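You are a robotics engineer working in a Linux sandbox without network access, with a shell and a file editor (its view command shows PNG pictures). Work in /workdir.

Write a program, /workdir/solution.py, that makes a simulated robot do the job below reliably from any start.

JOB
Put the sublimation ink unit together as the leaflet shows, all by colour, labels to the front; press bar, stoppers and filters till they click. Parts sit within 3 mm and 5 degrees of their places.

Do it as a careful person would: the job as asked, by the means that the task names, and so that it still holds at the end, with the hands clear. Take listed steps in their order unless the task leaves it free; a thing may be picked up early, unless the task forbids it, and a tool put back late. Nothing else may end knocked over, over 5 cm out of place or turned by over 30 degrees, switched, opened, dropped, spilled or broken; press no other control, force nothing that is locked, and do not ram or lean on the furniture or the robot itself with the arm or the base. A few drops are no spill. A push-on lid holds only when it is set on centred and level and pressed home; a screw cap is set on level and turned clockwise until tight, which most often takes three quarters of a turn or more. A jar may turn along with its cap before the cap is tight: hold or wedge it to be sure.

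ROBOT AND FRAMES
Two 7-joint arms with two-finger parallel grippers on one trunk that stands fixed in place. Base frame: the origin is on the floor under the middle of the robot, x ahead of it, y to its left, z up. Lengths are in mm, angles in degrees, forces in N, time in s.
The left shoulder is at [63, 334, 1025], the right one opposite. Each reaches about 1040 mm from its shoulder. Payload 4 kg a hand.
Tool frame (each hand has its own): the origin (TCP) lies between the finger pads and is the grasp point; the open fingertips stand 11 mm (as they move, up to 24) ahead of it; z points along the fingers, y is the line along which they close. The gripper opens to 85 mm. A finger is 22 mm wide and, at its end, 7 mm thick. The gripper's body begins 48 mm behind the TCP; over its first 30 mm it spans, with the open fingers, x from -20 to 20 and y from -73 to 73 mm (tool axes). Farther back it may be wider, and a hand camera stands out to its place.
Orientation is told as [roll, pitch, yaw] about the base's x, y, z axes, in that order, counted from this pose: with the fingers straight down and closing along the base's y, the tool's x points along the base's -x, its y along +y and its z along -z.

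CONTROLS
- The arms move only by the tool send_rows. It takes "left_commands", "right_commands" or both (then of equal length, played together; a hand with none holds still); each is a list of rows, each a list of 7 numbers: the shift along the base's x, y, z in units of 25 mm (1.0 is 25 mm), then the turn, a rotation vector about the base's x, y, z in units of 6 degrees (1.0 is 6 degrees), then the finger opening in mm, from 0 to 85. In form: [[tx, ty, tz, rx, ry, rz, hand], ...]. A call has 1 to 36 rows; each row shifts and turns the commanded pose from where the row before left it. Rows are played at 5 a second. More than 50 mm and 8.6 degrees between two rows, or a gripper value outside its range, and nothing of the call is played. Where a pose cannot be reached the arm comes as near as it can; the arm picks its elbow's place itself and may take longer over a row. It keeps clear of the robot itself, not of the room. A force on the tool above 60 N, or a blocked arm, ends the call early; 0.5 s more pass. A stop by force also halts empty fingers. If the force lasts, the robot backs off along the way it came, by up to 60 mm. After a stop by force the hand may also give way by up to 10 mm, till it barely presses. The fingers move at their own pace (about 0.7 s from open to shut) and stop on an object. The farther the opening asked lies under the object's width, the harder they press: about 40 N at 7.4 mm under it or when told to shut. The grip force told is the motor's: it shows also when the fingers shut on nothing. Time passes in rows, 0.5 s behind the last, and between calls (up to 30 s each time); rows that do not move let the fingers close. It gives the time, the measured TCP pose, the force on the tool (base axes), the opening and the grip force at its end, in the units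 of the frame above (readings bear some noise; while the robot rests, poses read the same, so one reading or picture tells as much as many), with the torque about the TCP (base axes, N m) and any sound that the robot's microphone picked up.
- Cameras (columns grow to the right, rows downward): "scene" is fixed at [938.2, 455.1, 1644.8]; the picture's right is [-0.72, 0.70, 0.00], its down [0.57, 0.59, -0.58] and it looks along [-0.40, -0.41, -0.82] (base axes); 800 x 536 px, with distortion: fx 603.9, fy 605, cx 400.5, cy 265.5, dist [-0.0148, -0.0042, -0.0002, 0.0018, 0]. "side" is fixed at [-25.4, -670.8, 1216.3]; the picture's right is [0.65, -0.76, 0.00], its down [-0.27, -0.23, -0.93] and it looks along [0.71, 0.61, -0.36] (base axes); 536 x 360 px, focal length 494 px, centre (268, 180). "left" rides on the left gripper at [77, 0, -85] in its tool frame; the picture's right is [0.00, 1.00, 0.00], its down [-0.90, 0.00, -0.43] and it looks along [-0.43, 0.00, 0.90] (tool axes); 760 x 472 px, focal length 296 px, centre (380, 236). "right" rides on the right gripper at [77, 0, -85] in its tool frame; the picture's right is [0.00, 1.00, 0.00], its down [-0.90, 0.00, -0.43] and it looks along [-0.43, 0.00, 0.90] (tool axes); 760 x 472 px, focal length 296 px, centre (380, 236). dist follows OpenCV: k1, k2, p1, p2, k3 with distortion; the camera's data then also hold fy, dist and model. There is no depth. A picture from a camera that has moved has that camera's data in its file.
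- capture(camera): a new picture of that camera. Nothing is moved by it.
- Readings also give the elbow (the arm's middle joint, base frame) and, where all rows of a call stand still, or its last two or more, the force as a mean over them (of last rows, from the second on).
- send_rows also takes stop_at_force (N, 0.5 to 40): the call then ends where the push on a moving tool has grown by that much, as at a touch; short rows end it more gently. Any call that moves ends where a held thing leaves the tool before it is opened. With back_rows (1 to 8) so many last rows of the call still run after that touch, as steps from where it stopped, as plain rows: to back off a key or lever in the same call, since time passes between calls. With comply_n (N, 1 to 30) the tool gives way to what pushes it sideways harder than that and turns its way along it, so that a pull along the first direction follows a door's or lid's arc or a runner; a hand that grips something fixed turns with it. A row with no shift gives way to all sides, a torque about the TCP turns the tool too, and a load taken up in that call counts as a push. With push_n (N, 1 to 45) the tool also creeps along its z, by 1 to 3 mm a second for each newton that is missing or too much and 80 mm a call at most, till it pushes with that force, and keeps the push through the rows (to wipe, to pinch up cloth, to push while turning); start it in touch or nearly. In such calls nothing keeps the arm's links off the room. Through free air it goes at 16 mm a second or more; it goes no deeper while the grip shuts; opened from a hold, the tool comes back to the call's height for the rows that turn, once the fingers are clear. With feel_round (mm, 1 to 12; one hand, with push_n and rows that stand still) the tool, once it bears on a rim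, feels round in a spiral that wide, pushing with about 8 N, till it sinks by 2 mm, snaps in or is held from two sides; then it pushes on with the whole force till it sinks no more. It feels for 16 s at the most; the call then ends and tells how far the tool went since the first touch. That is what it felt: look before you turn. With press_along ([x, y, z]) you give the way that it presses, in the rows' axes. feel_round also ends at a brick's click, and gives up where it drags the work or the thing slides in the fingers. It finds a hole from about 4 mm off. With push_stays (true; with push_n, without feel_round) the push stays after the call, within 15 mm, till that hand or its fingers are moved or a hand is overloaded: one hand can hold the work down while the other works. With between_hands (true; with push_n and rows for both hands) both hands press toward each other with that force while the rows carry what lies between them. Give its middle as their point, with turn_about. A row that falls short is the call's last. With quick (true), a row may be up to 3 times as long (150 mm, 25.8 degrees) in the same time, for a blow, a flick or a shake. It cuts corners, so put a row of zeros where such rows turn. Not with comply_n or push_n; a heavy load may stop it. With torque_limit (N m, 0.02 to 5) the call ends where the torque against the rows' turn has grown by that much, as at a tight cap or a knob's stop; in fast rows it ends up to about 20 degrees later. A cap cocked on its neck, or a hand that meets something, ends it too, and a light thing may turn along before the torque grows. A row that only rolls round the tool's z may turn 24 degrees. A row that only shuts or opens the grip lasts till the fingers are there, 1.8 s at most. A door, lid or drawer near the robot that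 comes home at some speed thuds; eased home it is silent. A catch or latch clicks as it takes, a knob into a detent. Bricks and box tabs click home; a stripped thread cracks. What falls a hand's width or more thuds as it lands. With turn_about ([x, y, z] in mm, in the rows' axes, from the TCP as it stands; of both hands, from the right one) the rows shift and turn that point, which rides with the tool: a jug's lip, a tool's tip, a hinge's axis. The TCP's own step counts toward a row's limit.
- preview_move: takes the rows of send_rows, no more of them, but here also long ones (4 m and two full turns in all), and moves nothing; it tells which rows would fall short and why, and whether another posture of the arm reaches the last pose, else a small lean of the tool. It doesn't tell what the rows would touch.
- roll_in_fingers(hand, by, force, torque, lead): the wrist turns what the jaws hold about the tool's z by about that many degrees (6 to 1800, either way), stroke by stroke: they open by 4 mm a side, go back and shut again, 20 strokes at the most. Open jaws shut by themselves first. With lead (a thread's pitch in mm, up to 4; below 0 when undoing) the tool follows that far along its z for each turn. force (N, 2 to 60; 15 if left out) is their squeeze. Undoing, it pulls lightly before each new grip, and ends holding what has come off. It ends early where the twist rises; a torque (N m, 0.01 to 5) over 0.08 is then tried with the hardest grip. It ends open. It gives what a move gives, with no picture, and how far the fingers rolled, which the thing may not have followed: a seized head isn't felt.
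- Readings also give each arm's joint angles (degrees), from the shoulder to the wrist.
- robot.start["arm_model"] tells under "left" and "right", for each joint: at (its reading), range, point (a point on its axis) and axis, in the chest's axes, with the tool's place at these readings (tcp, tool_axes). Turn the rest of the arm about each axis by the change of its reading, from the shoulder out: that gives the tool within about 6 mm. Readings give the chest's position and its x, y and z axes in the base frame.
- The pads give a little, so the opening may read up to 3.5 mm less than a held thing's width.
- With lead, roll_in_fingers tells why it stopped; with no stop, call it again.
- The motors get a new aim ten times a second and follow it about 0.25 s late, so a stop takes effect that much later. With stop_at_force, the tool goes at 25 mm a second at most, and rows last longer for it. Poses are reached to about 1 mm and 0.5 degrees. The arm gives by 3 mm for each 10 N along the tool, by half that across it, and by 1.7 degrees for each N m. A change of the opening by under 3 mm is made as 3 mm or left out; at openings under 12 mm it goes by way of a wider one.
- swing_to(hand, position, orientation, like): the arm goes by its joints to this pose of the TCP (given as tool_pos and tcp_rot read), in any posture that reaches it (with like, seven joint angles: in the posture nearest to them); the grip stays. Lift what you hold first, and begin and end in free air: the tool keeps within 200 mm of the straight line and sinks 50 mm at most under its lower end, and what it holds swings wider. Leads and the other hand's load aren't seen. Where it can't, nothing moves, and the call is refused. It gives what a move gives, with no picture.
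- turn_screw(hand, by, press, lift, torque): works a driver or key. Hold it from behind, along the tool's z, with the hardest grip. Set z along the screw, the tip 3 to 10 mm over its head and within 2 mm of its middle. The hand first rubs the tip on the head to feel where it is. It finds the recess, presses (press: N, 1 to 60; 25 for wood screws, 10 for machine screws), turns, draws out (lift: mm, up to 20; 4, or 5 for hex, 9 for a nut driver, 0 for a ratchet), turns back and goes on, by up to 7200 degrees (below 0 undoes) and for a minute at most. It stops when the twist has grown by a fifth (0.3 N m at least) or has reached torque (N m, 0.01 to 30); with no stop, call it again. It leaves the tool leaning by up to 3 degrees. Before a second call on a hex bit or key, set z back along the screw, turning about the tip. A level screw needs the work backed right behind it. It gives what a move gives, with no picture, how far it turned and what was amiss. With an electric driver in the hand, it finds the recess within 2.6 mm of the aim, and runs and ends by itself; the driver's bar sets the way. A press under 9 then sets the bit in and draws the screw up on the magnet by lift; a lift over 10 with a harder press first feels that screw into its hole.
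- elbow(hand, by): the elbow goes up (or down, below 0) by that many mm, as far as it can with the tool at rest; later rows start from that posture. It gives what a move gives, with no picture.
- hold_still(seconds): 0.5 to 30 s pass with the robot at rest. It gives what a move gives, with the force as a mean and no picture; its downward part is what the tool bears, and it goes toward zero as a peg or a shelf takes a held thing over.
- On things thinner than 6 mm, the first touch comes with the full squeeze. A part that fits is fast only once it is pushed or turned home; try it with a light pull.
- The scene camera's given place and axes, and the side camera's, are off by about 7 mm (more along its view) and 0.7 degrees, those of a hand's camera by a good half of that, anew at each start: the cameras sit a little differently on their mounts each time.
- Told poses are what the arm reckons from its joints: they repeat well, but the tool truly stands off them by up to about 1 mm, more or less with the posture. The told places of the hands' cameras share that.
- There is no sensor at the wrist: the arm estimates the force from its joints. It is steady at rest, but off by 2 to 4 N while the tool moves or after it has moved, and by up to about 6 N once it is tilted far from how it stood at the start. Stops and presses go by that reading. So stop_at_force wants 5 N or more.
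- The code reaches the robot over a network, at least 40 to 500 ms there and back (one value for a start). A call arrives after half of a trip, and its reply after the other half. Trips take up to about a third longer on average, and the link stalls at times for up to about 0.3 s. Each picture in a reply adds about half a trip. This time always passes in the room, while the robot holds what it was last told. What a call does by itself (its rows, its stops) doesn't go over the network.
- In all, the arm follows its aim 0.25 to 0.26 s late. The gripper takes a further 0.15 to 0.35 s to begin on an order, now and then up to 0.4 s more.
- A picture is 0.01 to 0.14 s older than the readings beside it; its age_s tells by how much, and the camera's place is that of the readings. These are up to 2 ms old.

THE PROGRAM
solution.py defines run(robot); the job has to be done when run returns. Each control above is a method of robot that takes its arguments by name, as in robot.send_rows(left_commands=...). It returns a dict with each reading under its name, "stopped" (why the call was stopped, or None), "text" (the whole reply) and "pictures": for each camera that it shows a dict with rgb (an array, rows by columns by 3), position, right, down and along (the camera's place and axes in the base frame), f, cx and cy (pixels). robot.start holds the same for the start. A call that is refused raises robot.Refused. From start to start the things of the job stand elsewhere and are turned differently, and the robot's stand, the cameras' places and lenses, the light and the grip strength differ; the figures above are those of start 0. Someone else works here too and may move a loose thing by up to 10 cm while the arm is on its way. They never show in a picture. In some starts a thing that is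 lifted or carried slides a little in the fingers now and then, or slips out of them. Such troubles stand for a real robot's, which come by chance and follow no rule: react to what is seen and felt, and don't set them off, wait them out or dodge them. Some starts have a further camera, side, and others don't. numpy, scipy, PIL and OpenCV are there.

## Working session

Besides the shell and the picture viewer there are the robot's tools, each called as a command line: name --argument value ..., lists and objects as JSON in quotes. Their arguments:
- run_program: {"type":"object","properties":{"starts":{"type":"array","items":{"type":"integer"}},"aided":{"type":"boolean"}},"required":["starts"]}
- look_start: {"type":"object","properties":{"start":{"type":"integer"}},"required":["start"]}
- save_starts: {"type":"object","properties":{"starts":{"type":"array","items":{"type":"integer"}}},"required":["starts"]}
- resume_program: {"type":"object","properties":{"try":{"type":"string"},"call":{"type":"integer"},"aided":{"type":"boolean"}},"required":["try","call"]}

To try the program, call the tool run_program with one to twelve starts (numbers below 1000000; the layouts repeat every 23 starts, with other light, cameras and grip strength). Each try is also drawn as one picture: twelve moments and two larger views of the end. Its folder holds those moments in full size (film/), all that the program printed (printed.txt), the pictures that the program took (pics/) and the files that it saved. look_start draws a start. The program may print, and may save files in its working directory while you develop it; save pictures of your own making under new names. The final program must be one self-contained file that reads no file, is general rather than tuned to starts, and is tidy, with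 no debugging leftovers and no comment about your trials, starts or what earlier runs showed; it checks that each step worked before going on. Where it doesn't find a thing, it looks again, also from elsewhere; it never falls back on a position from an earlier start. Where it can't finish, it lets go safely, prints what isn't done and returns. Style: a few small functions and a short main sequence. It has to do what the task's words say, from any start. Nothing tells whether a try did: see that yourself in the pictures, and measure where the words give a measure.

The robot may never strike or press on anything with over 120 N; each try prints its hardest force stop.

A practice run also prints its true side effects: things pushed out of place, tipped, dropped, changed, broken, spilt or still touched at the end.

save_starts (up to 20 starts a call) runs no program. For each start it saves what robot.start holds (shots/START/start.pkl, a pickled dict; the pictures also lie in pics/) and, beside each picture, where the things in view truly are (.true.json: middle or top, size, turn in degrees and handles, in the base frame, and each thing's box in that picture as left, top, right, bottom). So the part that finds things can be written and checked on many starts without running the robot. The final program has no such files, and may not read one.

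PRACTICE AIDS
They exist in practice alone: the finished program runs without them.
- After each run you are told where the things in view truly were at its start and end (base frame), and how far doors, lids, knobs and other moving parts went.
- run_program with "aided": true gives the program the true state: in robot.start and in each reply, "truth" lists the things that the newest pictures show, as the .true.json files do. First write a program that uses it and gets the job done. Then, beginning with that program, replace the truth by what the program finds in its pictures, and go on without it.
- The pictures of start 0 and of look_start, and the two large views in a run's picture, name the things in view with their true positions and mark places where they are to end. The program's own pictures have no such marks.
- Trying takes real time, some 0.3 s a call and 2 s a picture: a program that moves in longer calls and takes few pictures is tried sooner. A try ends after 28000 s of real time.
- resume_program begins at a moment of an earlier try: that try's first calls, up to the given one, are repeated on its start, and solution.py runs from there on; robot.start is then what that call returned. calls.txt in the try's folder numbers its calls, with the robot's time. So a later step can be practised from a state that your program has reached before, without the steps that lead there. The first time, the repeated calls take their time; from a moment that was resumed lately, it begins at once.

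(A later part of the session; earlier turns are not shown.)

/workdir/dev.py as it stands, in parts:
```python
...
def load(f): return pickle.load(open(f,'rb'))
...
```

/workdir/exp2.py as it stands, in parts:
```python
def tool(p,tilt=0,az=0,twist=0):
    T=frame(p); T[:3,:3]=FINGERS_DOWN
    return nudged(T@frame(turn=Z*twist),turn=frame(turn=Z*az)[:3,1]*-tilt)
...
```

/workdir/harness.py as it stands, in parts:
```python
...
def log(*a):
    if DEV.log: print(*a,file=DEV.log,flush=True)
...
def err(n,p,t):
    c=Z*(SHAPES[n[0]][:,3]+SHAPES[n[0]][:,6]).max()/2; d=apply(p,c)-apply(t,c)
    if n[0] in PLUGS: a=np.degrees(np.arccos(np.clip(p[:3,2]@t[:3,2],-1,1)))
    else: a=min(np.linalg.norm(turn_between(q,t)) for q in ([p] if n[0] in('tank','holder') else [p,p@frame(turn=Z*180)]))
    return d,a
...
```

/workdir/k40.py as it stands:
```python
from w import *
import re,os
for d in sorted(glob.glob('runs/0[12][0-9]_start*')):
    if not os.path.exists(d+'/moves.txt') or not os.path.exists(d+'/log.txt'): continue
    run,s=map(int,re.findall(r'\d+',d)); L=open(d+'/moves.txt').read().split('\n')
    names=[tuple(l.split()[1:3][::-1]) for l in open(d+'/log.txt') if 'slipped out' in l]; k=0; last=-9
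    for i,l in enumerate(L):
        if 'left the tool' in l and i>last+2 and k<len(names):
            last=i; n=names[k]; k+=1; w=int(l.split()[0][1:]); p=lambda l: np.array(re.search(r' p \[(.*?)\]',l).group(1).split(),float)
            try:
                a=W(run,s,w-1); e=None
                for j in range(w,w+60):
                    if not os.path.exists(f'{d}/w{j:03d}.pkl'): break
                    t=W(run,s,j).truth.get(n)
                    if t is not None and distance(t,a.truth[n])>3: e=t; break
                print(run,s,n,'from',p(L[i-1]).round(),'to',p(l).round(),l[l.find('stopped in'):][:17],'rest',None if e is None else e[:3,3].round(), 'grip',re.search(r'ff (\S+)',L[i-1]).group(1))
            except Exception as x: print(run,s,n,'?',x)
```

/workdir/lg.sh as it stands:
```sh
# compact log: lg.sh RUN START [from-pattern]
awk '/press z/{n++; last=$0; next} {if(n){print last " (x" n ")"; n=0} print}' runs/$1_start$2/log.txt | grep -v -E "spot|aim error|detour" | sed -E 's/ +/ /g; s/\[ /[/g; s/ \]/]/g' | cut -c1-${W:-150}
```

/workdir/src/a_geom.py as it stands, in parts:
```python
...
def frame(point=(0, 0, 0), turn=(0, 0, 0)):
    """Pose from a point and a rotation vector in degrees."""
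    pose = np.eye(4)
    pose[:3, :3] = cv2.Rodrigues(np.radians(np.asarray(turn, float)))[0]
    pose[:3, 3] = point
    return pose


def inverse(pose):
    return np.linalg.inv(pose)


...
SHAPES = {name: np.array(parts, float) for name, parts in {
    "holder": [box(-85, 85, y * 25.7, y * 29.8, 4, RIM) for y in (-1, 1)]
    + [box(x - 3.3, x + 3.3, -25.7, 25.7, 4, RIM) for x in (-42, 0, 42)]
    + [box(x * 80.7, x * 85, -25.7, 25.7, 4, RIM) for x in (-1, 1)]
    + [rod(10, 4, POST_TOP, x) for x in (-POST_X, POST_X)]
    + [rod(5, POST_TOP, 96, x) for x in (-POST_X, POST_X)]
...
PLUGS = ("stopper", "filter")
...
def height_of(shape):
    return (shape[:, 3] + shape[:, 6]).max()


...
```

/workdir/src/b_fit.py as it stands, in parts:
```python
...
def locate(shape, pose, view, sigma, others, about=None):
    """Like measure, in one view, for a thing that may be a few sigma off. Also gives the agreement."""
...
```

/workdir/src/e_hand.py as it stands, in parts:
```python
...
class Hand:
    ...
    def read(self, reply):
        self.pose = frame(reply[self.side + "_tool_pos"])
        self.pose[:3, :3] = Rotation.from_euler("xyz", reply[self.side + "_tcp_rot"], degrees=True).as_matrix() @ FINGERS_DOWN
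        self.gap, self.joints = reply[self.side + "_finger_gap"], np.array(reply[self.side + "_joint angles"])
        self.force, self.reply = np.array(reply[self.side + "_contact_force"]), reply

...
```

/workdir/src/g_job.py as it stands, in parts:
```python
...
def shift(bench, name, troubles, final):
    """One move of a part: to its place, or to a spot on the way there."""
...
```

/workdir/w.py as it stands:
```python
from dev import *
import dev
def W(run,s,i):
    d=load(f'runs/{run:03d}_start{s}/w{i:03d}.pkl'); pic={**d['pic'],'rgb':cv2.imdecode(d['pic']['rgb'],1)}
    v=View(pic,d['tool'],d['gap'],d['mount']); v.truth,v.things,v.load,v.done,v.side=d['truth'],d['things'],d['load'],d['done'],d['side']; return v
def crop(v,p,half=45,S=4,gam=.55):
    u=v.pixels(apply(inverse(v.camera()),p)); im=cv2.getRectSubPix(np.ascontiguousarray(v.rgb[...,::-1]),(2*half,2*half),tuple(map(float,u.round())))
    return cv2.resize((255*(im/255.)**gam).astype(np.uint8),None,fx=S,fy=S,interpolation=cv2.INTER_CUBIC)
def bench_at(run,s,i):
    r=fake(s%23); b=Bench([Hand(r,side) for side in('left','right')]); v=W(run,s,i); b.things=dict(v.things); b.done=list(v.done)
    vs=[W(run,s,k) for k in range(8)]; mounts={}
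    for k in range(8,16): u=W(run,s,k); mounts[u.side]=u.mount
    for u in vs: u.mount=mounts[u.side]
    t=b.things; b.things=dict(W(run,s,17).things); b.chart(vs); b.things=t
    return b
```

run_program --starts '[121,128,129,130,132,134]' --aided true

```text
start 121: the program ran to its end; ended at 1656 s after 861 calls; force stops 0; side effects: none; picture: runs/029_start121/film.png
truly, at the start (base frame, mm): ink tank holder middle [641.0, 138.0, 808.0], turned -90.0 degrees; cyan ink tank middle [515.0, 347.0, 804.0], turned -65.0 degrees; magenta ink tank middle [514.0, 469.0, 804.0], turned -55.0 degrees; yellow ink tank middle [652.0, 340.0, 804.0], turned -92.0 degrees; black ink tank middle [606.0, 427.0, 804.0], turned -25.0 degrees; retaining bar middle [523.0, 213.0, 779.0], turned -61.0 degrees; cyan fill stopper middle [509.0, -26.0, 775.0], turned -90.0 degrees; magenta fill stopper middle [469.0, -156.0, 767.0], turned -122.0 degrees; yellow fill stopper middle [704.0, 59.0, 767.0], turned -86.0 degrees; black fill stopper middle [705.0, -65.0, 767.0], turned -11.0 degrees; cyan air filter middle [705.0, 137.0, 768.0], turned 108.0 degrees; magenta air filter middle [461.0, -19.0, 768.0], turned 79.0 degrees; yellow air filter middle [624.0, -41.0, 768.0], turned -177.0 degrees; black air filter middle [460.0, -75.0, 769.0], turned 14.0 degrees; leaflet middle [643.0, -335.0, 893.0], turned -104.0 degrees; plug block middle [530.0, -5.0, 766.0], turned -90.0 degrees
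truly, at the end (base frame, mm): ink tank holder middle [642.0, 139.0, 808.0], turned -90.0 degrees; cyan ink tank middle [641.0, 234.0, 811.0], turned -90.0 degrees; magenta ink tank middle [641.0, 192.0, 811.0], turned -90.0 degrees; yellow ink tank middle [641.0, 150.0, 811.0], turned -91.0 degrees; black ink tank middle [641.0, 108.0, 811.0], turned -90.0 degrees; retaining bar middle [641.0, 171.0, 866.0], turned -90.0 degrees; cyan fill stopper middle [625.0, 234.0, 858.0], turned 41.0 degrees; magenta fill stopper middle [625.0, 192.0, 858.0], turned 152.0 degrees; yellow fill stopper middle [625.0, 150.0, 858.0], turned 135.0 degrees; black fill stopper middle [625.0, 108.0, 858.0], turned 144.0 degrees; cyan air filter middle [657.0, 234.0, 863.0], turned 62.0 degrees; magenta air filter middle [657.0, 192.0, 863.0], turned 49.0 degrees; yellow air filter middle [657.0, 150.0, 863.0], turned -99.0 degrees; black air filter middle [657.0, 108.0, 863.0], turned -173.0 degrees
truly, parts that move: sticky roll turns from 0 (shut) to 360 (open) degrees: 0 at the start, 0 to 0 on the way, 0 at the end
yellow stopper: it has shifted in the fingers
The unit is assembled.

start 128: the program ran to its end; ended at 1387 s after 803 calls; force stops 0; side effects: none; picture: runs/029_start128/film.png
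truly, at the start (base frame, mm): ink tank holder middle [691.0, 38.0, 808.0], turned -90.0 degrees; cyan ink tank middle [628.0, 243.0, 804.0], turned -90.0 degrees; magenta ink tank middle [589.0, 307.0, 804.0], turned -179.0 degrees; yellow ink tank middle [700.0, 249.0, 804.0], turned 146.0 degrees; black ink tank middle [634.0, 416.0, 804.0], turned 80.0 degrees; retaining bar middle [575.0, 102.0, 779.0], turned -62.0 degrees; cyan fill stopper middle [751.0, 19.0, 767.0], turned 85.0 degrees; magenta fill stopper middle [734.0, -166.0, 767.0], turned 71.0 degrees; yellow fill stopper middle [516.0, -88.0, 767.0], turned 134.0 degrees; black fill stopper middle [570.0, -82.0, 775.0], turned -96.0 degrees; cyan air filter middle [671.0, -163.0, 768.0], turned 131.0 degrees; magenta air filter middle [746.0, -123.0, 768.0], turned -93.0 degrees; yellow air filter middle [514.0, -182.0, 768.0], turned 67.0 degrees; black air filter middle [607.0, -129.0, 780.0], turned -96.0 degrees; plug block middle [588.0, -105.0, 766.0], turned -96.0 degrees; leaflet middle [696.0, -437.0, 893.0], turned -103.0 degrees
truly, at the end (base frame, mm): ink tank holder middle [691.0, 38.0, 808.0], turned -90.0 degrees; cyan ink tank middle [690.0, 133.0, 811.0], turned -90.0 degrees; magenta ink tank middle [690.0, 91.0, 811.0], turned -91.0 degrees; yellow ink tank middle [691.0, 49.0, 811.0], turned -90.0 degrees; black ink tank middle [691.0, 7.0, 811.0], turned -90.0 degrees; retaining bar middle [690.0, 70.0, 866.0], turned -90.0 degrees; cyan fill stopper middle [674.0, 134.0, 858.0], turned -167.0 degrees; magenta fill stopper middle [674.0, 91.0, 858.0], turned 146.0 degrees; yellow fill stopper middle [675.0, 48.0, 858.0], turned 156.0 degrees; black fill stopper middle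 [675.0, 7.0, 858.0], turned 144.0 degrees; cyan air filter middle [706.0, 133.0, 863.0], turned 171.0 degrees; magenta air filter middle [706.0, 91.0, 863.0], turned -159.0 degrees; yellow air filter middle [707.0, 49.0, 863.0], turned 58.0 degrees; black air filter middle [707.0, 7.0, 863.0], turned 35.0 degrees; window sash middle [342.0, 593.0, 1545.0], turned to 0.0 degrees (shut 0.0, open 80.0)
truly, parts that move: window sash turns from 0 (shut) to 80 (open) degrees: 0 at the start, 0 to 0 on the way, 0 at the end; sticky roll turns from 0 (shut) to 360 (open) degrees: 0 at the start, 0 to 0 on the way, 0 at the end
The unit is assembled.

start 129: the program ran to its end; ended at 1120 s after 715 calls; force stops 0; side effects: none; picture: runs/029_start129/film.png
truly, at the start (base frame, mm): ink tank holder middle [665.0, 110.0, 808.0], turned -87.0 degrees; cyan ink tank middle [509.0, 301.0, 804.0], turned 33.0 degrees; magenta ink tank middle [563.0, 408.0, 804.0], turned 3.0 degrees; yellow ink tank middle [598.0, 309.0, 804.0], turned 64.0 degrees; black ink tank middle [707.0, 329.0, 804.0], turned -82.0 degrees; retaining bar middle [543.0, 140.0, 779.0], turned -66.0 degrees; cyan fill stopper middle [683.0, -110.0, 767.0], turned 71.0 degrees; magenta fill stopper middle [694.0, -59.0, 767.0], turned 78.0 degrees; yellow fill stopper middle [459.0, -112.0, 767.0], turned 4.0 degrees; black fill stopper middle [529.0, -35.0, 775.0], turned -91.0 degrees; cyan air filter middle [624.0, -62.0, 768.0], turned -156.0 degrees; magenta air filter middle [569.0, -120.0, 780.0], turned -91.0 degrees; yellow air filter middle [572.0, 6.0, 780.0], turned -91.0 degrees; black air filter middle [468.0, 70.0, 768.0], turned 107.0 degrees; plug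 block middle [549.0, -57.0, 766.0], turned -91.0 degrees; leaflet middle [635.0, -378.0, 893.0], turned -100.0 degrees
truly, at the end (base frame, mm): ink tank holder middle [665.0, 110.0, 808.0], turned -87.0 degrees; cyan ink tank middle [661.0, 205.0, 811.0], turned -88.0 degrees; magenta ink tank middle [662.0, 162.0, 811.0], turned -87.0 degrees; yellow ink tank middle [664.0, 120.0, 811.0], turned -87.0 degrees; black ink tank middle [666.0, 79.0, 811.0], turned -87.0 degrees; retaining bar middle [663.0, 142.0, 866.0], turned -87.0 degrees; cyan fill stopper middle [645.0, 205.0, 858.0], turned 152.0 degrees; magenta fill stopper middle [646.0, 162.0, 858.0], turned 174.0 degrees; yellow fill stopper middle [648.0, 120.0, 858.0], turned -169.0 degrees; black fill stopper middle [650.0, 78.0, 858.0], turned -99.0 degrees; cyan air filter middle [677.0, 206.0, 863.0], turned -178.0 degrees; magenta air filter middle [678.0, 163.0, 863.0], turned 21.0 degrees; yellow air filter middle [680.0, 121.0, 863.0], turned -102.0 degrees; black air filter middle [682.0, 79.0, 863.0], turned 171.0 degrees
truly, parts that move: sticky roll turns from 0 (shut) to 360 (open) degrees: 0 at the start, 0 to 0 on the way, 0 at the end
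The unit is assembled.

start 130: the program ran to its end; ended at 2488 s after 1570 calls; force stops 0; side effects: ink plug black on the floor; picture: runs/029_start130/film.png
truly, at the start (base frame, mm): ink tank holder middle [675.0, 123.0, 808.0], turned -89.0 degrees; cyan ink tank middle [516.0, 295.0, 804.0], turned -96.0 degrees; magenta ink tank middle [535.0, 381.0, 804.0], turned 20.0 degrees; yellow ink tank middle [691.0, 307.0, 804.0], turned 171.0 degrees; black ink tank middle [610.0, 384.0, 804.0], turned -143.0 degrees; retaining bar middle [464.0, 148.0, 766.0], turned -105.0 degrees; cyan fill stopper middle [509.0, -76.0, 775.0], turned -90.0 degrees; magenta fill stopper middle [475.0, -206.0, 767.0], turned 77.0 degrees; yellow fill stopper middle [703.0, -48.0, 767.0], turned 35.0 degrees; black fill stopper middle [538.0, 161.0, 767.0], turned 71.0 degrees; cyan air filter middle [624.0, -46.0, 768.0], turned -4.0 degrees; magenta air filter middle [622.0, -132.0, 768.0], turned 4.0 degrees; yellow air filter middle [581.0, 276.0, 768.0], turned 18.0 degrees; black air filter middle [466.0, -24.0, 768.0], turned -8.0 degrees; plug block middle [530.0, -55.0, 766.0], turned -90.0 degrees
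truly, at the end (base frame, mm): ink tank holder middle [675.0, 123.0, 808.0], turned -89.0 degrees; cyan ink tank middle [673.0, 217.0, 811.0], turned -89.0 degrees; magenta ink tank middle [674.0, 176.0, 811.0], turned -89.0 degrees; yellow ink tank middle [674.0, 134.0, 811.0], turned -89.0 degrees; black ink tank middle [675.0, 92.0, 811.0], turned -89.0 degrees; retaining bar middle [673.0, 155.0, 866.0], turned 91.0 degrees; cyan fill stopper middle [657.0, 217.0, 858.0], turned -82.0 degrees; magenta fill stopper middle [658.0, 176.0, 858.0], turned 159.0 degrees; yellow fill stopper middle [658.0, 134.0, 858.0], turned 174.0 degrees; black fill stopper middle [456.0, 64.0, 7.0], turned -22.0 degrees; cyan air filter middle [624.0, -46.0, 768.0], turned -4.0 degrees; magenta air filter middle [622.0, -132.0, 768.0], turned 4.0 degrees; yellow air filter middle [581.0, 276.0, 768.0], turned 18.0 degrees; black air filter middle [466.0, -24.0, 768.0], turned -8.0 degrees
truly, parts that move: sticky roll turns from 0 (shut) to 360 (open) degrees: 0 at the start, 0 to 0 on the way, 0 at the end
magenta tank: it slipped out of the fingers
black tank: it slipped out of the fingers
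black tank: it slipped out of the fingers
black stopper: it slipped out of the fingers
black stopper: the black stopper was not found
black stopper: the black stopper is not where it was
black stopper: the black stopper is not where it was
black stopper: the fingers did not close on it
black stopper: the fingers did not close on it
black stopper: the black stopper was not found
black stopper: the black stopper was not found
Not done: black stopper, magenta filter, yellow filter, cyan filter, black filter

start 132: the program ran to its end; ended at 2248 s after 1182 calls; force stops 0; side effects: none; picture: runs/029_start132/film.png
truly, at the start (base frame, mm): ink tank holder middle [707.0, 71.0, 808.0], turned -98.0 degrees; cyan ink tank middle [559.0, 280.0, 804.0], turned -99.0 degrees; magenta ink tank middle [653.0, 418.0, 804.0], turned 13.0 degrees; yellow ink tank middle [731.0, 262.0, 804.0], turned -87.0 degrees; black ink tank middle [734.0, 370.0, 804.0], turned -65.0 degrees; retaining bar middle [575.0, 158.0, 779.0], turned -62.0 degrees; cyan fill stopper middle [528.0, -173.0, 767.0], turned -50.0 degrees; magenta fill stopper middle [715.0, -127.0, 767.0], turned -150.0 degrees; yellow fill stopper middle [674.0, -97.0, 767.0], turned -158.0 degrees; black fill stopper middle [517.0, 7.0, 767.0], turned 163.0 degrees; cyan air filter middle [654.0, -134.0, 768.0], turned 179.0 degrees; magenta air filter middle [512.0, 42.0, 768.0], turned -131.0 degrees; yellow air filter middle [601.0, 8.0, 780.0], turned -90.0 degrees; black air filter middle [513.0, -58.0, 768.0], turned -63.0 degrees; plug block middle [580.0, -55.0, 766.0], turned -90.0 degrees; leaflet middle [693.0, -385.0, 893.0], turned -104.0 degrees
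truly, at the end (base frame, mm): ink tank holder middle [707.0, 71.0, 808.0], turned -98.0 degrees; cyan ink tank middle [720.0, 166.0, 811.0], turned -98.0 degrees; magenta ink tank middle [714.0, 123.0, 811.0], turned -98.0 degrees; yellow ink tank middle [709.0, 82.0, 811.0], turned -98.0 degrees; black ink tank middle [702.0, 41.0, 811.0], turned -98.0 degrees; retaining bar middle [711.0, 103.0, 866.0], turned -98.0 degrees; cyan fill stopper middle [704.0, 168.0, 858.0], turned 172.0 degrees; magenta fill stopper middle [698.0, 125.0, 858.0], turned 172.0 degrees; yellow fill stopper middle [693.0, 84.0, 858.0], turned 178.0 degrees; black fill stopper middle [686.0, 43.0, 858.0], turned 159.0 degrees; cyan air filter middle [735.0, 163.0, 863.0], turned -59.0 degrees; magenta air filter middle [730.0, 120.0, 863.0], turned -158.0 degrees; yellow air filter middle [724.0, 80.0, 863.0], turned -48.0 degrees; black air filter middle [718.0, 39.0, 863.0], turned 171.0 degrees
truly, parts that move: sticky roll turns from 0 (shut) to 360 (open) degrees: 0 at the start, 0 to 0 on the way, 0 at the end
cyan filter: the fingers did not close on it
cyan filter: it is not in its place
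cyan filter: it tips over
cyan filter: it tips over
The unit is assembled.

start 134: the program ran to its end; ended at 1351 s after 765 calls; force stops 0; side effects: none; picture: runs/029_start134/film.png
truly, at the start (base frame, mm): ink tank holder middle [651.0, 52.0, 808.0], turned -88.0 degrees; cyan ink tank middle [493.0, 231.0, 804.0], turned -89.0 degrees; magenta ink tank middle [620.0, 390.0, 804.0], turned -178.0 degrees; yellow ink tank middle [686.0, 237.0, 804.0], turned -89.0 degrees; black ink tank middle [536.0, 312.0, 804.0], turned 155.0 degrees; retaining bar middle [529.0, 96.0, 779.0], turned -61.0 degrees; cyan fill stopper middle [703.0, -132.0, 767.0], turned -178.0 degrees; magenta fill stopper middle [595.0, -116.0, 767.0], turned -63.0 degrees; yellow fill stopper middle [635.0, -130.0, 767.0], turned -116.0 degrees; black fill stopper middle [597.0, -173.0, 767.0], turned -180.0 degrees; cyan air filter middle [464.0, -245.0, 768.0], turned 124.0 degrees; magenta air filter middle [551.0, -168.0, 780.0], turned -90.0 degrees; yellow air filter middle [551.0, -42.0, 780.0], turned -90.0 degrees; black air filter middle [468.0, -55.0, 768.0], turned -84.0 degrees; plug block middle [530.0, -105.0, 766.0], turned -90.0 degrees; leaflet middle [643.0, -435.0, 893.0], turned -104.0 degrees
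truly, at the end (base frame, mm): ink tank holder middle [651.0, 51.0, 808.0], turned -88.0 degrees; cyan ink tank middle [647.0, 147.0, 811.0], turned -88.0 degrees; magenta ink tank middle [649.0, 104.0, 811.0], turned -88.0 degrees; yellow ink tank middle [650.0, 62.0, 811.0], turned -88.0 degrees; black ink tank middle [651.0, 20.0, 811.0], turned -87.0 degrees; retaining bar middle [649.0, 83.0, 866.0], turned -88.0 degrees; cyan fill stopper middle [631.0, 146.0, 858.0], turned -148.0 degrees; magenta fill stopper middle [633.0, 103.0, 858.0], turned -170.0 degrees; yellow fill stopper middle [634.0, 62.0, 858.0], turned 168.0 degrees; black fill stopper middle [635.0, 19.0, 858.0], turned -146.0 degrees; cyan air filter middle [663.0, 147.0, 863.0], turned 171.0 degrees; magenta air filter middle [665.0, 104.0, 863.0], turned 172.0 degrees; yellow air filter middle [666.0, 63.0, 863.0], turned -119.0 degrees; black air filter middle [667.0, 21.0, 863.0], turned 78.0 degrees; window sash middle [292.0, 593.0, 1545.0], turned to 0.0 degrees (shut 0.0, open 80.0)
truly, parts that move: window sash turns from 0 (shut) to 80 (open) degrees: 0 at the start, 0 to 0 on the way, 0 at the end; sticky roll turns from 0 (shut) to 360 (open) degrees: 0 at the start, 0 to 0 on the way, 0 at the end
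black tank: it slipped out of the fingers
cyan stopper: the fingers did not close on it
The unit is assembled.
```

```bash
cd /workdir; export OMP_NUM_THREADS=1 OPENBLAS_NUM_THREADS=1; python k40.py | grep "^29"; W=135 sh lg.sh 029 130 | grep -v -E " hold | sighting |inspect|sunk|press" | cut -c1-130 | head -36; W=150 sh lg.sh 029 130 | grep -A300 "black stopper plan" | grep -E "black stopper \| 0.(1[5-9]|[2-9])|TROUBLE" | head -20
```

```text
29 130 ('tank', 'magenta') from [534. 381. 884.] to [534. 381. 994.] stopped in row 5  rest [673. 175. 866.] grip 35.3
29 130 ('tank', 'black') from [609. 385. 885.] to [609. 384. 890.] stopped in row 1  rest [734. 426. 777.] grip 1.4
29 130 ('tank', 'black') from [710. 418. 869.] to [634. 366. 914.] } rest [652. 395. 777.] grip 35.5
29 130 ('stopper', 'black') from [533. 149. 945.] to [537. 240. 936.] } rest [465.  60.   7.] grip 32.8
29 134 ('tank', 'black') from [534. 312. 884.] to [535. 313. 994.] stopped in row 5  rest [563. 389. 760.] grip 26.2
cyan tank plan left cost 1.5 50 12 lean 0 tilt 0>0 final t 187
magenta tank plan left cost 1.6 50 12 lean 0 tilt 0>0 final t 234
TROUBLE magenta tank it slipped out of the fingers
magenta tank plan left cost 1.6 50 12 lean 0 tilt 0>0 final t 267
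yellow tank plan left cost 2.1 50 12 lean 0 tilt 0>0 final t 314
black tank plan left cost 1.6 50 12 lean 0 tilt 0>0 final t 365
TROUBLE black tank it slipped out of the fingers
black tank plan left cost 11.9 50 12 lean 90 tilt 0>0 [557.5 355.1 777.] t 412
TROUBLE black tank it slipped out of the fingers
black tank plan left cost 9.8 50 12 lean 80 tilt 10>10 [552. 362.3 777.] t 615
black tank plan right cost 2.3 50 12 lean 35 tilt 55>35 final t 652
 REFUSED it found no way there; nothing moved [64. 43.6 4.3 87.2 -73.3 -12.9 60.1] [42.5 49.4 2.1 62.8 -53.5 31.4 -22.3]
 felt to -1.2 [0.3 2.9] stopped in row 2 (right hand): it sank and bears again, or is held from two sides; the commanded pose is n
bar plan right cost 1.8 22 12 lean 90 tilt 9>90 final t 732
magenta stopper plan right cost 3.7 14 12 lean 90 tilt 0>90 final t 816
yellow stopper plan right cost 4.2 14 12 lean 80 tilt 10>80 final t 891
cyan stopper plan left cost 4.7 14 12 lean 0 tilt 0>0 final t 963
black stopper plan right cost 3.8 14 12 lean 90 tilt 0>90 final t 1061
TROUBLE black stopper it slipped out of the fingers
TROUBLE black stopper the black stopper was not found
black stopper plan left cost 5.9 14 12 lean 90 tilt 10>90 final t 1378
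TROUBLE black stopper the black stopper is not where it was
black stopper plan left cost 4.0 14 12 lean 80 tilt 10>80 final t 1398
TROUBLE black stopper the black stopper is not where it was
black stopper plan left cost 104.9 14 12 lean 115 tilt 25>25 [562.9 139.4 767.] t 1726
TROUBLE black stopper the fingers did not close on it
black stopper plan left cost 104.9 14 12 lean 115 tilt 25>25 [562.9 139.4 767.] t 1927
TROUBLE black stopper the fingers did not close on it
TROUBLE black stopper the black stopper was not found
TROUBLE black stopper the black stopper was not found
 w103 sighting black stopper | 0.41 err [-0.5 1.2 -0.3] 1.4 moved [0.3 1. -0.3] 2.0
TROUBLE black stopper it slipped out of the fingers
 w115 inspect black stopper | 0.20 err [182.9 -33.1 800.5] 113.3 | 0.15 (821 114) | 0.14 (830 146)
TROUBLE black stopper the black stopper was not found
 w142 inspect black stopper | 0.22 err [-15.7 374.7 760.] 156.3 | 0.20 (794 157) | 0.13 (801 113)
 w143 sighting black stopper | 0.22 err [-15.7 369.9 758.7] 157.1 moved [-0. -4.8 -1.3] 0.8
TROUBLE black stopper the black stopper is not where it was
 w145 inspect black stopper | 0.29 err [-15.6 314. 760.] 157.0 | 0.04 (870 47) | 0.03 (858 128)
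TROUBLE black stopper the black stopper is not where it was
 w170 inspect black stopper | 0.17 err [-16.3 221.8 760.] 158.5 | 0.07 (791 9) | 0.07 (803 7)
 w176 inspect black stopper | 0.16 err [184.7 -29.6 800.5] 60.2 | 0.15 (823 111) | 0.12 (822 113)
 w184 inspect black stopper | 0.18 err [372.2 65.1 760.] 139.2 | 0.14 (853 142) | 0.06 (859 85)
 w190 sighting black stopper | 0.27 err [372.2 68. 758.5] 138.4 moved [-0.1 2.9 -1.5] 0.8
TROUBLE black stopper the fingers did not close on it
 w199 inspect black stopper | 0.22 err [185.1 -16.5 800.5] 61.2 | 0.09 (822 111) | 0.07 (822 51)
 w207 inspect black stopper | 0.16 err [372.5 64.5 760.] 139.8 | 0.12 (853 143) | 0.04 (859 85)
 w213 sighting black stopper | 0.25 err [372.3 67.2 758.4] 139.2 moved [-0.2 2.7 -1.6] 0.6
TROUBLE black stopper the fingers did not close on it
TROUBLE black stopper the black stopper was not found
 w265 inspect black stopper | 0.18 err [186. -16.6 800.5] 58.2 | 0.14 (823 107) | 0.08 (831 17)
```

```bash
cd /workdir && W=150 sh lg.sh 029 132 | grep -A70 "cyan filter plan" | grep -v -E "inspect cyan filter( \| 0.0|$)" | head -64
```

```text
cyan filter plan right cost 15.6 30 12 lean 90 tilt 20>10 [575.4 144.3 768.5] t 1181
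 w92 sighting cyan filter | 0.58 err [-1.6 -0.7 1.] 0.5 moved [-1.3 0.4 0.5] 0.5
cyan filter plan right cost 5.6 17 12 lean 65 tilt 25>65 final t 1228
 w93 sighting cyan filter | 0.61 err [-0.4 -0.7 -1.2] 89.8 moved [-1.4 -0.7 -1.7] 0.2
TROUBLE cyan filter the fingers did not close on it
 w96 inspect cyan filter | 0.53 err [-0.7 -0.2 0.5] 89.6 | 0.22 (2 79) | 0.17 (1 74)
cyan filter plan right cost 8.3 17 12 lean 90 tilt 10>90 final t 1283
 w97 sighting cyan filter | 0.58 err [0.1 -1.5 -0.4] 89.8 moved [0.8 -1.4 -0.9] 0.1
 w98 hold cyan filter | 0.55 err [3.5 -1.4 -1.] 2.4 moved [-2.2 -0.6 -3.3] 2.5
 w98 sighting holder | 0.59 err [-1.3 -0.6 2.5] 0.4 moved [-0.5 -0.7 2.5] 0.3
 w99 hold cyan filter | 0.59 err [4.5 -1.5 -0.7] 2.6 moved [-0.1 0.2 0.6] 1.5
 w99 sighting holder | 0.56 err [-1.3 -0.5 2.6] 0.3 moved [0. 0.2 2.6] 0.1
 sunk to 3.6 [-1.7 -3.9 3.9]
 felt to 3.6 [-1.3 -3.8] stopped in row 2 (right hand): it sank and bears again, or is held from two sides; the commanded pose is now the measured one
 press z -7.8 aim -32.5 [-0.7 -2.5 22.7] None drift 4.1 (x13)
 w100 sighting cyan filter | 0.13 err [-54.8 -12.3 93.3] 61.0 moved [2.1 -1.5 -0.7] 0.0
 w103 sighting cyan filter | 0.44 err [-53.5 -15.4 92.8] 61.0 moved [3.4 -4.7 -1.2] 0.0
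 w103 sighting cyan filter | 0.21 err [-54.7 -4.2 93.9] 61.0 moved [2.2 6.6 -0.1] 0.0
 w103 sighting cyan filter | 0.33 err [-55.2 -7. 92.9] 61.0 moved [1.7 3.8 -1.1] 0.0
TROUBLE cyan filter it is not in its place
 w122 inspect cyan filter | 0.53 err [-0.7 -0.5 0.1] 120.1
cyan filter plan left cost 7.3 17 12 lean 50 tilt 15>50 final t 1559
 w123 sighting cyan filter | 0.57 err [-0.5 -0.2 -0.] 120.1 moved [0.2 0.3 -0.2] 0.1
 REFUSED it found no way there; nothing moved [17.6 43.4 0.1 77. -56.6 14.6 -76.5] [22.5 35. 0. 101.2 -79.1 -18.8 -117.6]
 w124 hold cyan filter | 0.41 err [-0.8 -1.3 -1.1] 4.9 moved [-0.9 -1. -0.5] 2.9
 w124 sighting holder | 0.52 err [-0.6 -1.9 -0.9] 0.1 moved [0. -1.3 -0.9] 0.3
 w125 hold cyan filter | 0.42 err [-0.8 -1.4 -0.2] 2.7 moved [-0.1 0.1 0.5] 0.6
 w125 sighting holder | 0.49 err [-0.2 -1.6 -0.4] 0.4 moved [0.4 0.4 -0.4] 0.5
 sunk to 6.8 [-2.2 -0.9 0.]
 sunk to 6.7 [-1.6 -1. -2.7]
 felt to -0.4 [5. -2.5] stopped in row 2 (left hand): it sank and bears again, or is held from two sides; the commanded pose is now the measured one N
 press z -3.5 aim -20.0 [-2.6 -1.1 16.4] None drift 4.2 (x8)
TROUBLE cyan filter it tips over
 REFUSED it found no way there; nothing moved [18.4 36.4 -8.6 102.2 -66.6 -28.8 -126.6] [13.2 15.6 -5.7 100.8 -44. 8.4 -85.3]
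 w141 inspect cyan filter | 0.51 err [-0.1 0.3 0.5] 89.8 | 0.20 (2 98)
cyan filter plan right cost 7.3 17 12 lean 90 tilt 0>90 final t 1794
 w142 sighting cyan filter | 0.57 err [0.5 -0.2 0.5] 89.7 moved [0.5 -0.5 0.] 0.1
 w143 hold cyan filter | 0.63 err [1.6 -1.6 1.2] 0.7 moved [-0. -1.4 -0.6] 0.2
 w143 sighting holder | 0.60 err [-1.1 -1.5 1.9] 0.2 moved [-0.8 0.1 1.9] 0.1
 w144 hold cyan filter | 0.58 err [2. -1.6 1.] 1.0 moved [-0. -0.8 -0.1] 0.4
 w144 sighting holder | 0.56 err [-1.1 -1.1 2.1] 0.3 moved [0. 0.4 2.1] 0.1
 sunk to 5.2 [-2.4 -2.6 5.1]
 felt to 5.3 [-1.7 -4.7] stopped in row 2 (right hand): it sank and bears again, or is held from two sides; the commanded pose is now the measured one
 press z -5.4 aim -30.0 [0.6 -1.4 21.4] None drift 4.6 (x12)
TROUBLE cyan filter it tips over
 w162 inspect cyan filter | 0.52 err [-0.7 -0.2 0.5] 90.2
cyan filter plan right cost 6.2 17 12 lean 65 tilt 25>65 final t 2064
 w163 sighting cyan filter | 0.58 err [-1.2 -1. 0.9] 90.0 moved [-0.5 -0.8 0.4] 0.2
 w164 hold cyan filter | 0.48 err [0.5 -2. 1.] 2.0 moved [-0.4 -1.9 -1.4] 1.0
 w164 sighting holder | 0.49 err [-1.4 -2. 0.3] 0.3 moved [-0.1 -1.7 0.3] 0.4
 w165 hold cyan filter | 0.57 err [0.3 -2.1 1.2] 0.6 moved [0.1 0.2 0.9] 0.6
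 w165 sighting holder | 0.53 err [-1.3 -2. 0.4] 0.5 moved [0. 0. 0.4] 0.2
 sunk to 1.9 [-1.4 -2.1 3.1]
 press z -1.8 aim -17.9 [-4.3 -3.8 15.7] snap drift 1.4 (x6)
 w168 inspect black filter | 0.41 err [-0.7 -0.8 0.5] 0.3 | 0.19 (3 28) | 0.07 (3 106)
black filter plan right cost 5.8 17 12 lean 65 tilt 25>65 final t 2149
 w169 sighting black filter | 0.58 err [-2. -1. 0.] 0.1 moved [-1.3 -0.2 -0.5] 0.4
 w170 hold black filter | 0.55 err [0.5 -2.4 0.7] 1.2 moved [-1.5 -0.9 -1.5] 1.3
 w170 sighting holder | 0.61 err [-1.4 -1.3 2.8] 0.2 moved [-0. 0.7 2.8] 0.7
 w171 hold black filter | 0.50 err [0.1 -1.8 1.1] 2.0 moved [0.2 0. -0.3] 0.2
 w171 sighting holder | 0.56 err [-1.3 -1.1 2.9] 0.2 moved [0. 0.2 2.9] 0.0
 sunk to -1.3 [-1.2 -1.5 1.1]
 press z -1.5 aim -14.7 [-2.9 -3.1 14.7] snap drift 1.1 (x6)
 w174 sighting cyan tank | 0.66 err [-1.5 -0.5 0.1] 0.1 moved [-0.6 1.5 0.1] 0.1
```

```bash
cd /workdir && export OMP_NUM_THREADS=1 OPENBLAS_NUM_THREADS=1; cat > k44.py <<'E'
from w import *
import re,os
rows=[]
vec=lambda s: np.array(s.split(),float)
for d in sorted(glob.glob('runs/02[069]_start*')+glob.glob('runs/03[0-9]_start*')):
    run,s=map(int,re.findall(r'\d+',d)); L=open(d+'/log.txt').read().split('\n') if os.path.exists(d+'/log.txt') else []
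    for i,l in enumerate(L):
        m=re.match(r'\s+w(\d+) hold (\w+) (stopper|filter) \| (\S+) err \[(.*?)\] (\S+) moved \[(.*?)\]',l)
        if m and i+2<len(L) and 'sunk' in L[i+2] and 'block' not in L[i+1]:
            h=re.search(r'err \[(.*?)\]',L[i+1]); f=re.search(r'err \[(.*?)\] \S+ moved \[(.*?)\]',L[i-2])
            D=load(f'{d}/w{int(m.group(1)):03d}.pkl'); T=D['tool']; u=T[:3,3]-np.array(D['pic']['position']); u[2]=0; u/=np.linalg.norm(u); B=np.array([u,np.cross(Z,u),Z])
            nxt=[x for x in L[i+2:i+6] if 'sunk' in x or 'felt' in x]; sunk=[float(x.split()[2]) for x in nxt if 'sunk' in x][-1]; felt=[float(x.split()[2]) for x in nxt if 'felt' in x]
            rows.append((run,s,int(m.group(1)),m.group(3)=='filter',np.degrees(np.arccos(np.clip(-T[2,2],-1,1))),*B@(vec(m.group(5))-vec(h.group(1))),*B@vec(m.group(5)),*B@vec(h.group(1)),*(B@vec(f.group(2)) if f else [0,0,0]),sunk,felt[0] if felt else np.nan))
R=np.array(rows); pickle.dump(R,open('v/lineups.pkl','wb')); np.set_printoptions(precision=1)
for kind in (0,1):
  for lo,hi in ((0,30),(30,70),(70,120)):
    r=R[(R[:,3]==kind)&(R[:,4]>=lo)&(R[:,4]<hi)]
    if len(r): print(['stopper','filter'][kind],lo,len(r),'rel',r[:,5:8].mean(0),r[:,5:8].std(0),'hold',r[:,8:11].mean(0),r[:,8:11].std(0),'base',r[:,11:14].mean(0),r[:,11:14].std(0),'sunk %.1f'%np.median(r[:,17]),'felt',np.isfinite(r[:,18]).sum())
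print('run s w filter tilt | rel | first moved | sunk felt')
for r in R[np.isfinite(R[:,18])|(np.hypot(R[:,5],R[:,6])>3)]: print(r[:5].astype(int),r[5:8],r[14:17],r[17:])
E
python k44.py; grep -h -B3 "felt to" runs/0{1[5-9],2[0-9]}_start*/log.txt | grep -A3 -E "hold (bar|\w+ tank)" | grep felt | cut -c1-90; grep -h "felt to" runs/0{1[5-9],2[0-9]}_start*/log.txt | wc -l
```

```text
stopper 0 13 rel [-0.4 -0.1 -0.9] [1.7 0.6 2. ] hold [ 0.2  0.5 -1.5] [1.5 1.  1.7] base [ 0.6  0.5 -0.6] [0.9 0.9 0.7] sunk 1.9 felt 1
stopper 30 6 rel [-0.3 -0.2  0.2] [1.3 1.3 1.5] hold [-0.9  0.6 -0.8] [1.7 1.9 1.5] base [-0.6  0.8 -1. ] [1.6 1.4 0.4] sunk 5.5 felt 3
stopper 70 53 rel [ 1.1 -0.  -0.3] [1.5 0.6 1.3] hold [-0.2  0.3 -0.6] [1.2 1.5 1.1] base [-1.3  0.3 -0.3] [1.4 1.6 1.2] sunk 1.8 felt 16
filter 0 37 rel [ 0.4 -0.1 -0.8] [1.1 0.8 1.2] hold [ 0.7 -0.  -1.1] [0.7 0.8 0.8] base [ 0.2  0.1 -0.3] [1.1 1.  0.8] sunk 1.1 felt 4
filter 30 16 rel [ 1.2  0.2 -1.4] [1.  0.8 1.3] hold [ 0.3  0.1 -1.1] [1.  1.6 1.5] base [-0.9 -0.1  0.3] [1.2 1.5 1. ] sunk 0.2 felt 1
filter 70 9 rel [ 2.6 -0.2 -1.5] [1.6 0.3 1.2] hold [ 1.  -0.  -1.1] [1.5 1.4 0.9] base [-1.6  0.1  0.5] [1.1 1.6 1.2] sunk 3.6 felt 3
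run s w filter tilt | rel | first moved | sunk felt
[ 20 116  67   0  90] [ 3.3 -0.5  1.4] [ 0.9  0.1 -1.4] [3.2 nan]
[ 20 116  83   1  20] [-1.3 -0.8  1.1] [-0.1 -0.7 -1.2] [7.9 1.7]
[ 20 118  95   1  90] [ 3.4 -0.2 -2.6] [-0.6 -0.3 -1.6] [4.9 nan]
[ 20 118 101   1  89] [ 3.8 -0.1 -1.7] [-0.4 -0.5 -1.4] [ 5.  -0.8]
[ 20 118 107   1  90] [ 3.2 -0.1 -2.4] [-0.4 -1.  -0.8] [4.7 nan]
[ 20 127  87   1  19] [ 2.1 -3.  -2.5] [-0.5  0.6 -0.7] [ 5.  -2.4]
[ 20 131  59   0   0] [-5.   0.1 -5.7] [ 0.3  0.2 -0.3] [ 2. nan]
[ 20 131  73   0  86] [-2.8 -0.  -0.6] [-1.4  2.9  3.5] [ 5.8 -0.1]
[ 20 133  76   0  88] [ 3.1 -1.2 -3.2] [ 0.3 -0.3 -0.1] [4.4 nan]
[ 26 119  55   0  89] [-0.6  0.1 -0.6] [-0.4  3.   0.8] [5.9 0.3]
[ 26 119  65   0  47] [-0.1 -1.1  1.5] [ 0.7 -0.6  0.7] [7.4 2.2]
[ 26 119  71   0  34] [-0.7 -1.7  1.3] [0.8 1.2 0.6] [8.4 2.5]
[ 26 120  89   0  90] [ 2.2 -0.2  1.3] [1.7 3.6 0.1] [2.6 2.5]
[ 26 120 109   0  91] [ 3.  -0.1 -1.9] [-0.9 -0.1 -1.7] [-0.3  nan]
[ 26 120 116   0  90] [ 2.3 -1.1  1.6] [ 0.4  0.9 -0.5] [2.6 1.5]
[ 26 120 122   0  90] [ 1.4 -0.8  1.1] [1.4 0.8 1.3] [2.4 2. ]
[ 26 122  56   0  90] [2.6 0.7 0.5] [-0.4 -0.5 -1.1] [6.8 1.6]
[ 26 122  73   0   3] [ 0.6  0.4 -2.7] [ 0.8 -0.9 -0.7] [ 3.9 -0.4]
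[ 26 124  65   0  89] [ 3.2  0.3 -1.4] [ 0.3 -1.2  0.1] [6.  0.6]
[ 26 124  77   0  78] [ 1.3 -0.3  1.9] [-1.5 -0.4 -1.5] [2.9 2.2]
[ 26 124 104   1   0] [ 0.8 -0.3 -2.8] [0.9 0.  0.5] [ 4.3 -1.9]
[ 26 126  73   0  91] [ 0.4  0.5 -0.6] [ 0.7 -0.4  0.9] [ 4.9 -0.1]
[ 29 121  81   0  95] [-1.4 -0.7  0.9] [-0.6 -0.3 -0.1] [7.7 2.4]
[ 29 121  92   0  92] [-1.9 -1.   1.2] [0.5 0.4 0.2] [7.  2.9]
[ 29 129  68   0  90] [-0.3  0.9  1.5] [-0.1  1.1  0.1] [2.9 2.4]
[ 29 132  55   0  91] [ 3.2  0.3 -2.5] [ 0.3 -1.5 -0.2] [ 5.  -0.6]
[ 29 132  73   0  92] [ 4.1  0.  -3.4] [-0.  -1.3 -0.9] [ 3.9 -1.7]
[ 29 132  99   1  92] [ 5.9 -0.2 -3.3] [-2.1 -0.9 -3.3] [3.6 3.6]
[ 29 132 125   1  52] [-0.6  0.2  0.2] [-0.9 -1.  -0.5] [ 6.7 -0.4]
[ 29 132 144   1  90] [ 3.1 -0.2 -1.1] [ 0.1 -1.4 -0.6] [5.2 5.3]
[ 29 134  60   0  36] [-2.5  2.   0.8] [-0.2  2.3 -1. ] [8.4 2.9]
[ 29 134  66   0  90] [-1.5 -0.1  1. ] [-0.5 -0.6 -1.1] [6.8 1.8]
[ 29 134  74   0  92] [-1.3 -0.1  2.4] [ 0.  -0.7 -0.5] [7.1 2. ]
[ 29 134 106   1  26] [-1.   1.5  0.7] [ 0.3 -0.4 -1.2] [3.5 1. ]
43
```

```bash
cd /workdir && export OMP_NUM_THREADS=1 OPENBLAS_NUM_THREADS=1; cat > k45.py <<'E'
from w import *
R=pickle.load(open('v/lineups.pkl','rb')); np.set_printoptions(precision=1)
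data=[]
for r in R:
    run,s,w=r[:3].astype(int); V=[W(run,s,w-1),W(run,s,w)]
    if V[0].load is None: continue
    T=V[1].tool; u=T[:3,3]-V[1].told[:3,3]; u[2]=0; u/=np.linalg.norm(u); data.append((r,V,np.array([u,np.cross(Z,u),Z])))
def test(sig,label,shift=0):
    out=[]
    for r,V,B in data:
        name,hold=V[0].load; hold=frame(Z*shift)@hold
        for v in V:
            others=[(SHAPES[n[0]],p) for n,p in v.things.items() if n!=name]
            pose,score=locate(SHAPES[name[0]],v.tool@hold,v,sig,others,v.tool@frame(turn=Y*-38))
            if score>.25: hold=inverse(v.tool)@pose
        e=B@err(name,V[1].tool@hold,V[1].truth[name])[0]; out.append([r[3],r[4],*(e-r[11:14])])
    o=np.array(out); s=label
    for kind in (0,1):
        for lo,hi in ((0,30),(30,70),(70,120)):
            x=o[(o[:,0]==kind)&(o[:,1]>=lo)&(o[:,1]<hi)]; s+=' | %.1f±%.1f z%.1f±%.1f'%(x[:,2].mean(),x[:,2].std(),x[:,4].mean(),x[:,4].std())
    print(s,' rms %.2f'%np.sqrt((o[:,2]**2).mean()),flush=True)
for sz in (.3,.7,1.2,2.5): test((1.8,1,sz,.5,2,.5),'sz %.1f'%sz)
test((1.8,1,.7,.5,2,.5),'shift -1',-1)
E
time python k45.py
```

```text
sz 0.3 | -0.1±1.1 z-0.4±1.4 | -0.6±1.4 z0.4±1.4 | 0.9±1.6 z-0.2±1.2 | 0.0±1.1 z-0.3±1.1 | 1.0±1.2 z-1.2±1.4 | 2.3±1.7 z-1.2±1.3  rms 1.63
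sz 0.7 | -0.5±1.9 z-0.8±2.0 | -0.6±1.5 z0.3±1.4 | 1.1±1.5 z-0.3±1.2 | 0.4±1.1 z-0.8±1.2 | 1.1±1.2 z-1.3±1.4 | 2.6±1.6 z-1.6±1.2  rms 1.81
sz 1.2 | 0.1±1.1 z-0.7±1.5 | -0.2±1.8 z-0.3±1.7 | 1.5±1.5 z-0.4±1.4 | 0.9±1.1 z-1.5±1.4 | 1.3±1.1 z-1.5±1.5 | 3.2±1.2 z-1.9±1.1  rms 1.93
sz 2.5 | 0.7±1.3 z-1.5±1.8 | 0.2±2.8 z-1.5±2.8 | 2.7±1.6 z-1.3±2.0 | 1.5±1.2 z-2.3±1.8 | 1.5±1.1 z-1.7±1.7 | 3.5±0.8 z-2.3±1.4  rms 2.62
shift -1 | -0.5±1.3 z-0.2±1.5 | -1.0±1.7 z0.7±1.5 | 0.6±1.5 z-0.1±1.2 | 0.1±1.1 z-0.3±1.1 | 0.7±1.2 z-1.0±1.2 | 2.1±1.6 z-1.1±1.2  rms 1.58
real	1m10.285s
user	1m1.968s
sys	0m9.743s
```

```bash
cd /workdir && export OMP_NUM_THREADS=1 OPENBLAS_NUM_THREADS=1; sed -i '/^for sz in/,$d' k45.py && cat >> k45.py <<'E'
S0={k:SHAPES[k].copy() for k in PLUGS}
def scaled(r,z):
    for k in PLUGS:
        s=S0[k].copy(); c=height_of(s)/2; s[:,4:6]*=r; s[:,6]*=z; s[:,3]=c+(s[:,3]-c)*z; SHAPES[k]=s
for r,z,sz in eval(sys.argv[1]):
    scaled(r,z); test((1.8,1,sz,.5,2,.5),'r%.2f z%.2f s%.1f'%(r,z,sz))
E
python k45.py "[(.97,.97,.7),(.97,.97,1.2),(.97,.97,2.5),(.97,1,1.2),(1,.97,1.2)]" > v/o1 & python k45.py "[(.98,.98,.7),(.98,.98,1.2),(.96,.96,.7),(.96,.96,1.2),(.94,1,1.2)]" > v/o2; wait; cat v/o1 v/o2
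```

```text
r0.98 z0.98 s0.7 | -0.5±1.2 z-0.1±1.4 | -0.6±1.5 z0.5±1.3 | 0.8±1.5 z-0.3±1.1 | -0.1±1.0 z-0.3±1.2 | 0.7±1.3 z-1.1±1.4 | 2.0±1.5 z-1.3±1.0  rms 1.56
r0.98 z0.98 s1.2 | -0.6±1.3 z0.0±1.6 | -0.8±2.1 z0.2±1.7 | 1.0±1.5 z-0.5±1.0 | -0.0±1.0 z-0.5±1.3 | 0.3±1.4 z-0.7±1.2 | 2.0±1.3 z-1.3±0.8  rms 1.64
r0.96 z0.96 s0.7 | -0.7±1.0 z0.5±1.2 | -0.3±1.6 z0.3±1.5 | 0.6±1.8 z-0.4±1.0 | -0.5±0.9 z0.2±1.2 | 0.4±1.4 z-1.0±1.4 | 1.7±1.8 z-0.9±1.1  rms 1.62
r0.96 z0.96 s1.2 | -0.9±1.2 z0.7±1.5 | -0.8±2.0 z0.6±1.4 | 0.5±1.8 z-0.5±0.9 | -1.0±1.0 z0.6±1.2 | -0.4±1.8 z-0.3±1.1 | 1.0±1.2 z-0.5±0.9  rms 1.71
r0.94 z1.00 s1.2 | -0.8±1.2 z0.5±1.4 | -0.9±1.9 z0.4±1.3 | 0.6±1.8 z-0.6±1.0 | -0.8±1.0 z0.6±1.1 | -0.0±0.9 z-0.2±1.0 | 1.2±1.1 z-0.6±0.9  rms 1.57
```

```bash
cd /workdir && export OMP_NUM_THREADS=1 OPENBLAS_NUM_THREADS=1; python - <<'E'
s=open('/workdir/k45.py').read()
s=s.replace("hold=frame(Z*shift)@hold","lying=V[0].things[name][2,2]<.9; hold=frame(Z*(shift[name[0]=='filter'] if lying else shift[2]))@hold")
s=s.replace("out.append([r[3],r[4],","out.append([r[3],(r[4] if r[4]>=70 else 50) if lying else 0,")
s=s.replace("s+=' | %.1f","s+=' | %d '%len(x)+'%.1f")
s=s[:s.index('for r,z,sz in eval')]+"""for r,sz,sh in eval(sys.argv[1]):
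    scaled(r,1); test((1.8,1,sz,.5,2,.5),'r%.2f s%.1f %s'%(r,sz,sh),sh)
"""
open('/workdir/k46.py','w').write(s)
E
(python k46.py "[(1,.7,(0,0,0)),(1,.7,(-1.3,-3,0)),(1,.5,(-1.3,-3,0))]" > v/o1 2>&1 &) ; python k46.py "[(.97,.7,(-1,-2,0)),(.97,1,(-1,-2,0)),(1,.7,(-2,-2,0)),(1,.7,(-2,-2,-.5))]" > v/o2; cat v/o1 v/o2
```

```text
r0.97 s0.7 (-1, -2, 0) | 13 -0.5±1.2 z-0.1±1.4 | 6 -1.1±1.6 z0.9±1.3 | 53 0.3±1.6 z-0.2±1.2 | 33 0.1±1.1 z-0.4±1.1 | 20 -0.3±1.4 z-0.1±1.0 | 9 1.3±1.3 z-0.6±1.0  rms 1.49
r0.97 s1.0 (-1, -2, 0) | 13 -0.5±1.2 z-0.1±1.5 | 6 -0.6±1.6 z0.5±1.5 | 53 0.5±1.6 z-0.3±1.2 | 33 0.1±1.1 z-0.5±1.1 | 20 -0.1±1.0 z-0.0±0.9 | 9 1.6±1.1 z-0.9±0.7  rms 1.45
r1.00 s0.7 (-2, -2, 0) | 13 -0.0±1.1 z-0.6±1.4 | 6 -1.7±1.7 z1.6±1.2 | 53 0.0±1.5 z0.2±1.3 | 33 0.5±1.1 z-0.9±1.2 | 20 -0.0±1.4 z-0.4±1.2 | 9 1.8±1.4 z-0.7±1.2  rms 1.52
r1.00 s0.7 (-2, -2, -0.5) | 13 -0.6±1.9 z-0.7±1.6 | 6 -1.4±1.6 z1.4±1.3 | 53 0.1±1.4 z0.2±1.2 | 33 0.3±1.1 z-0.6±1.1 | 20 0.1±1.3 z-0.4±1.2 | 9 1.8±1.4 z-0.9±0.9  rms 1.52
```

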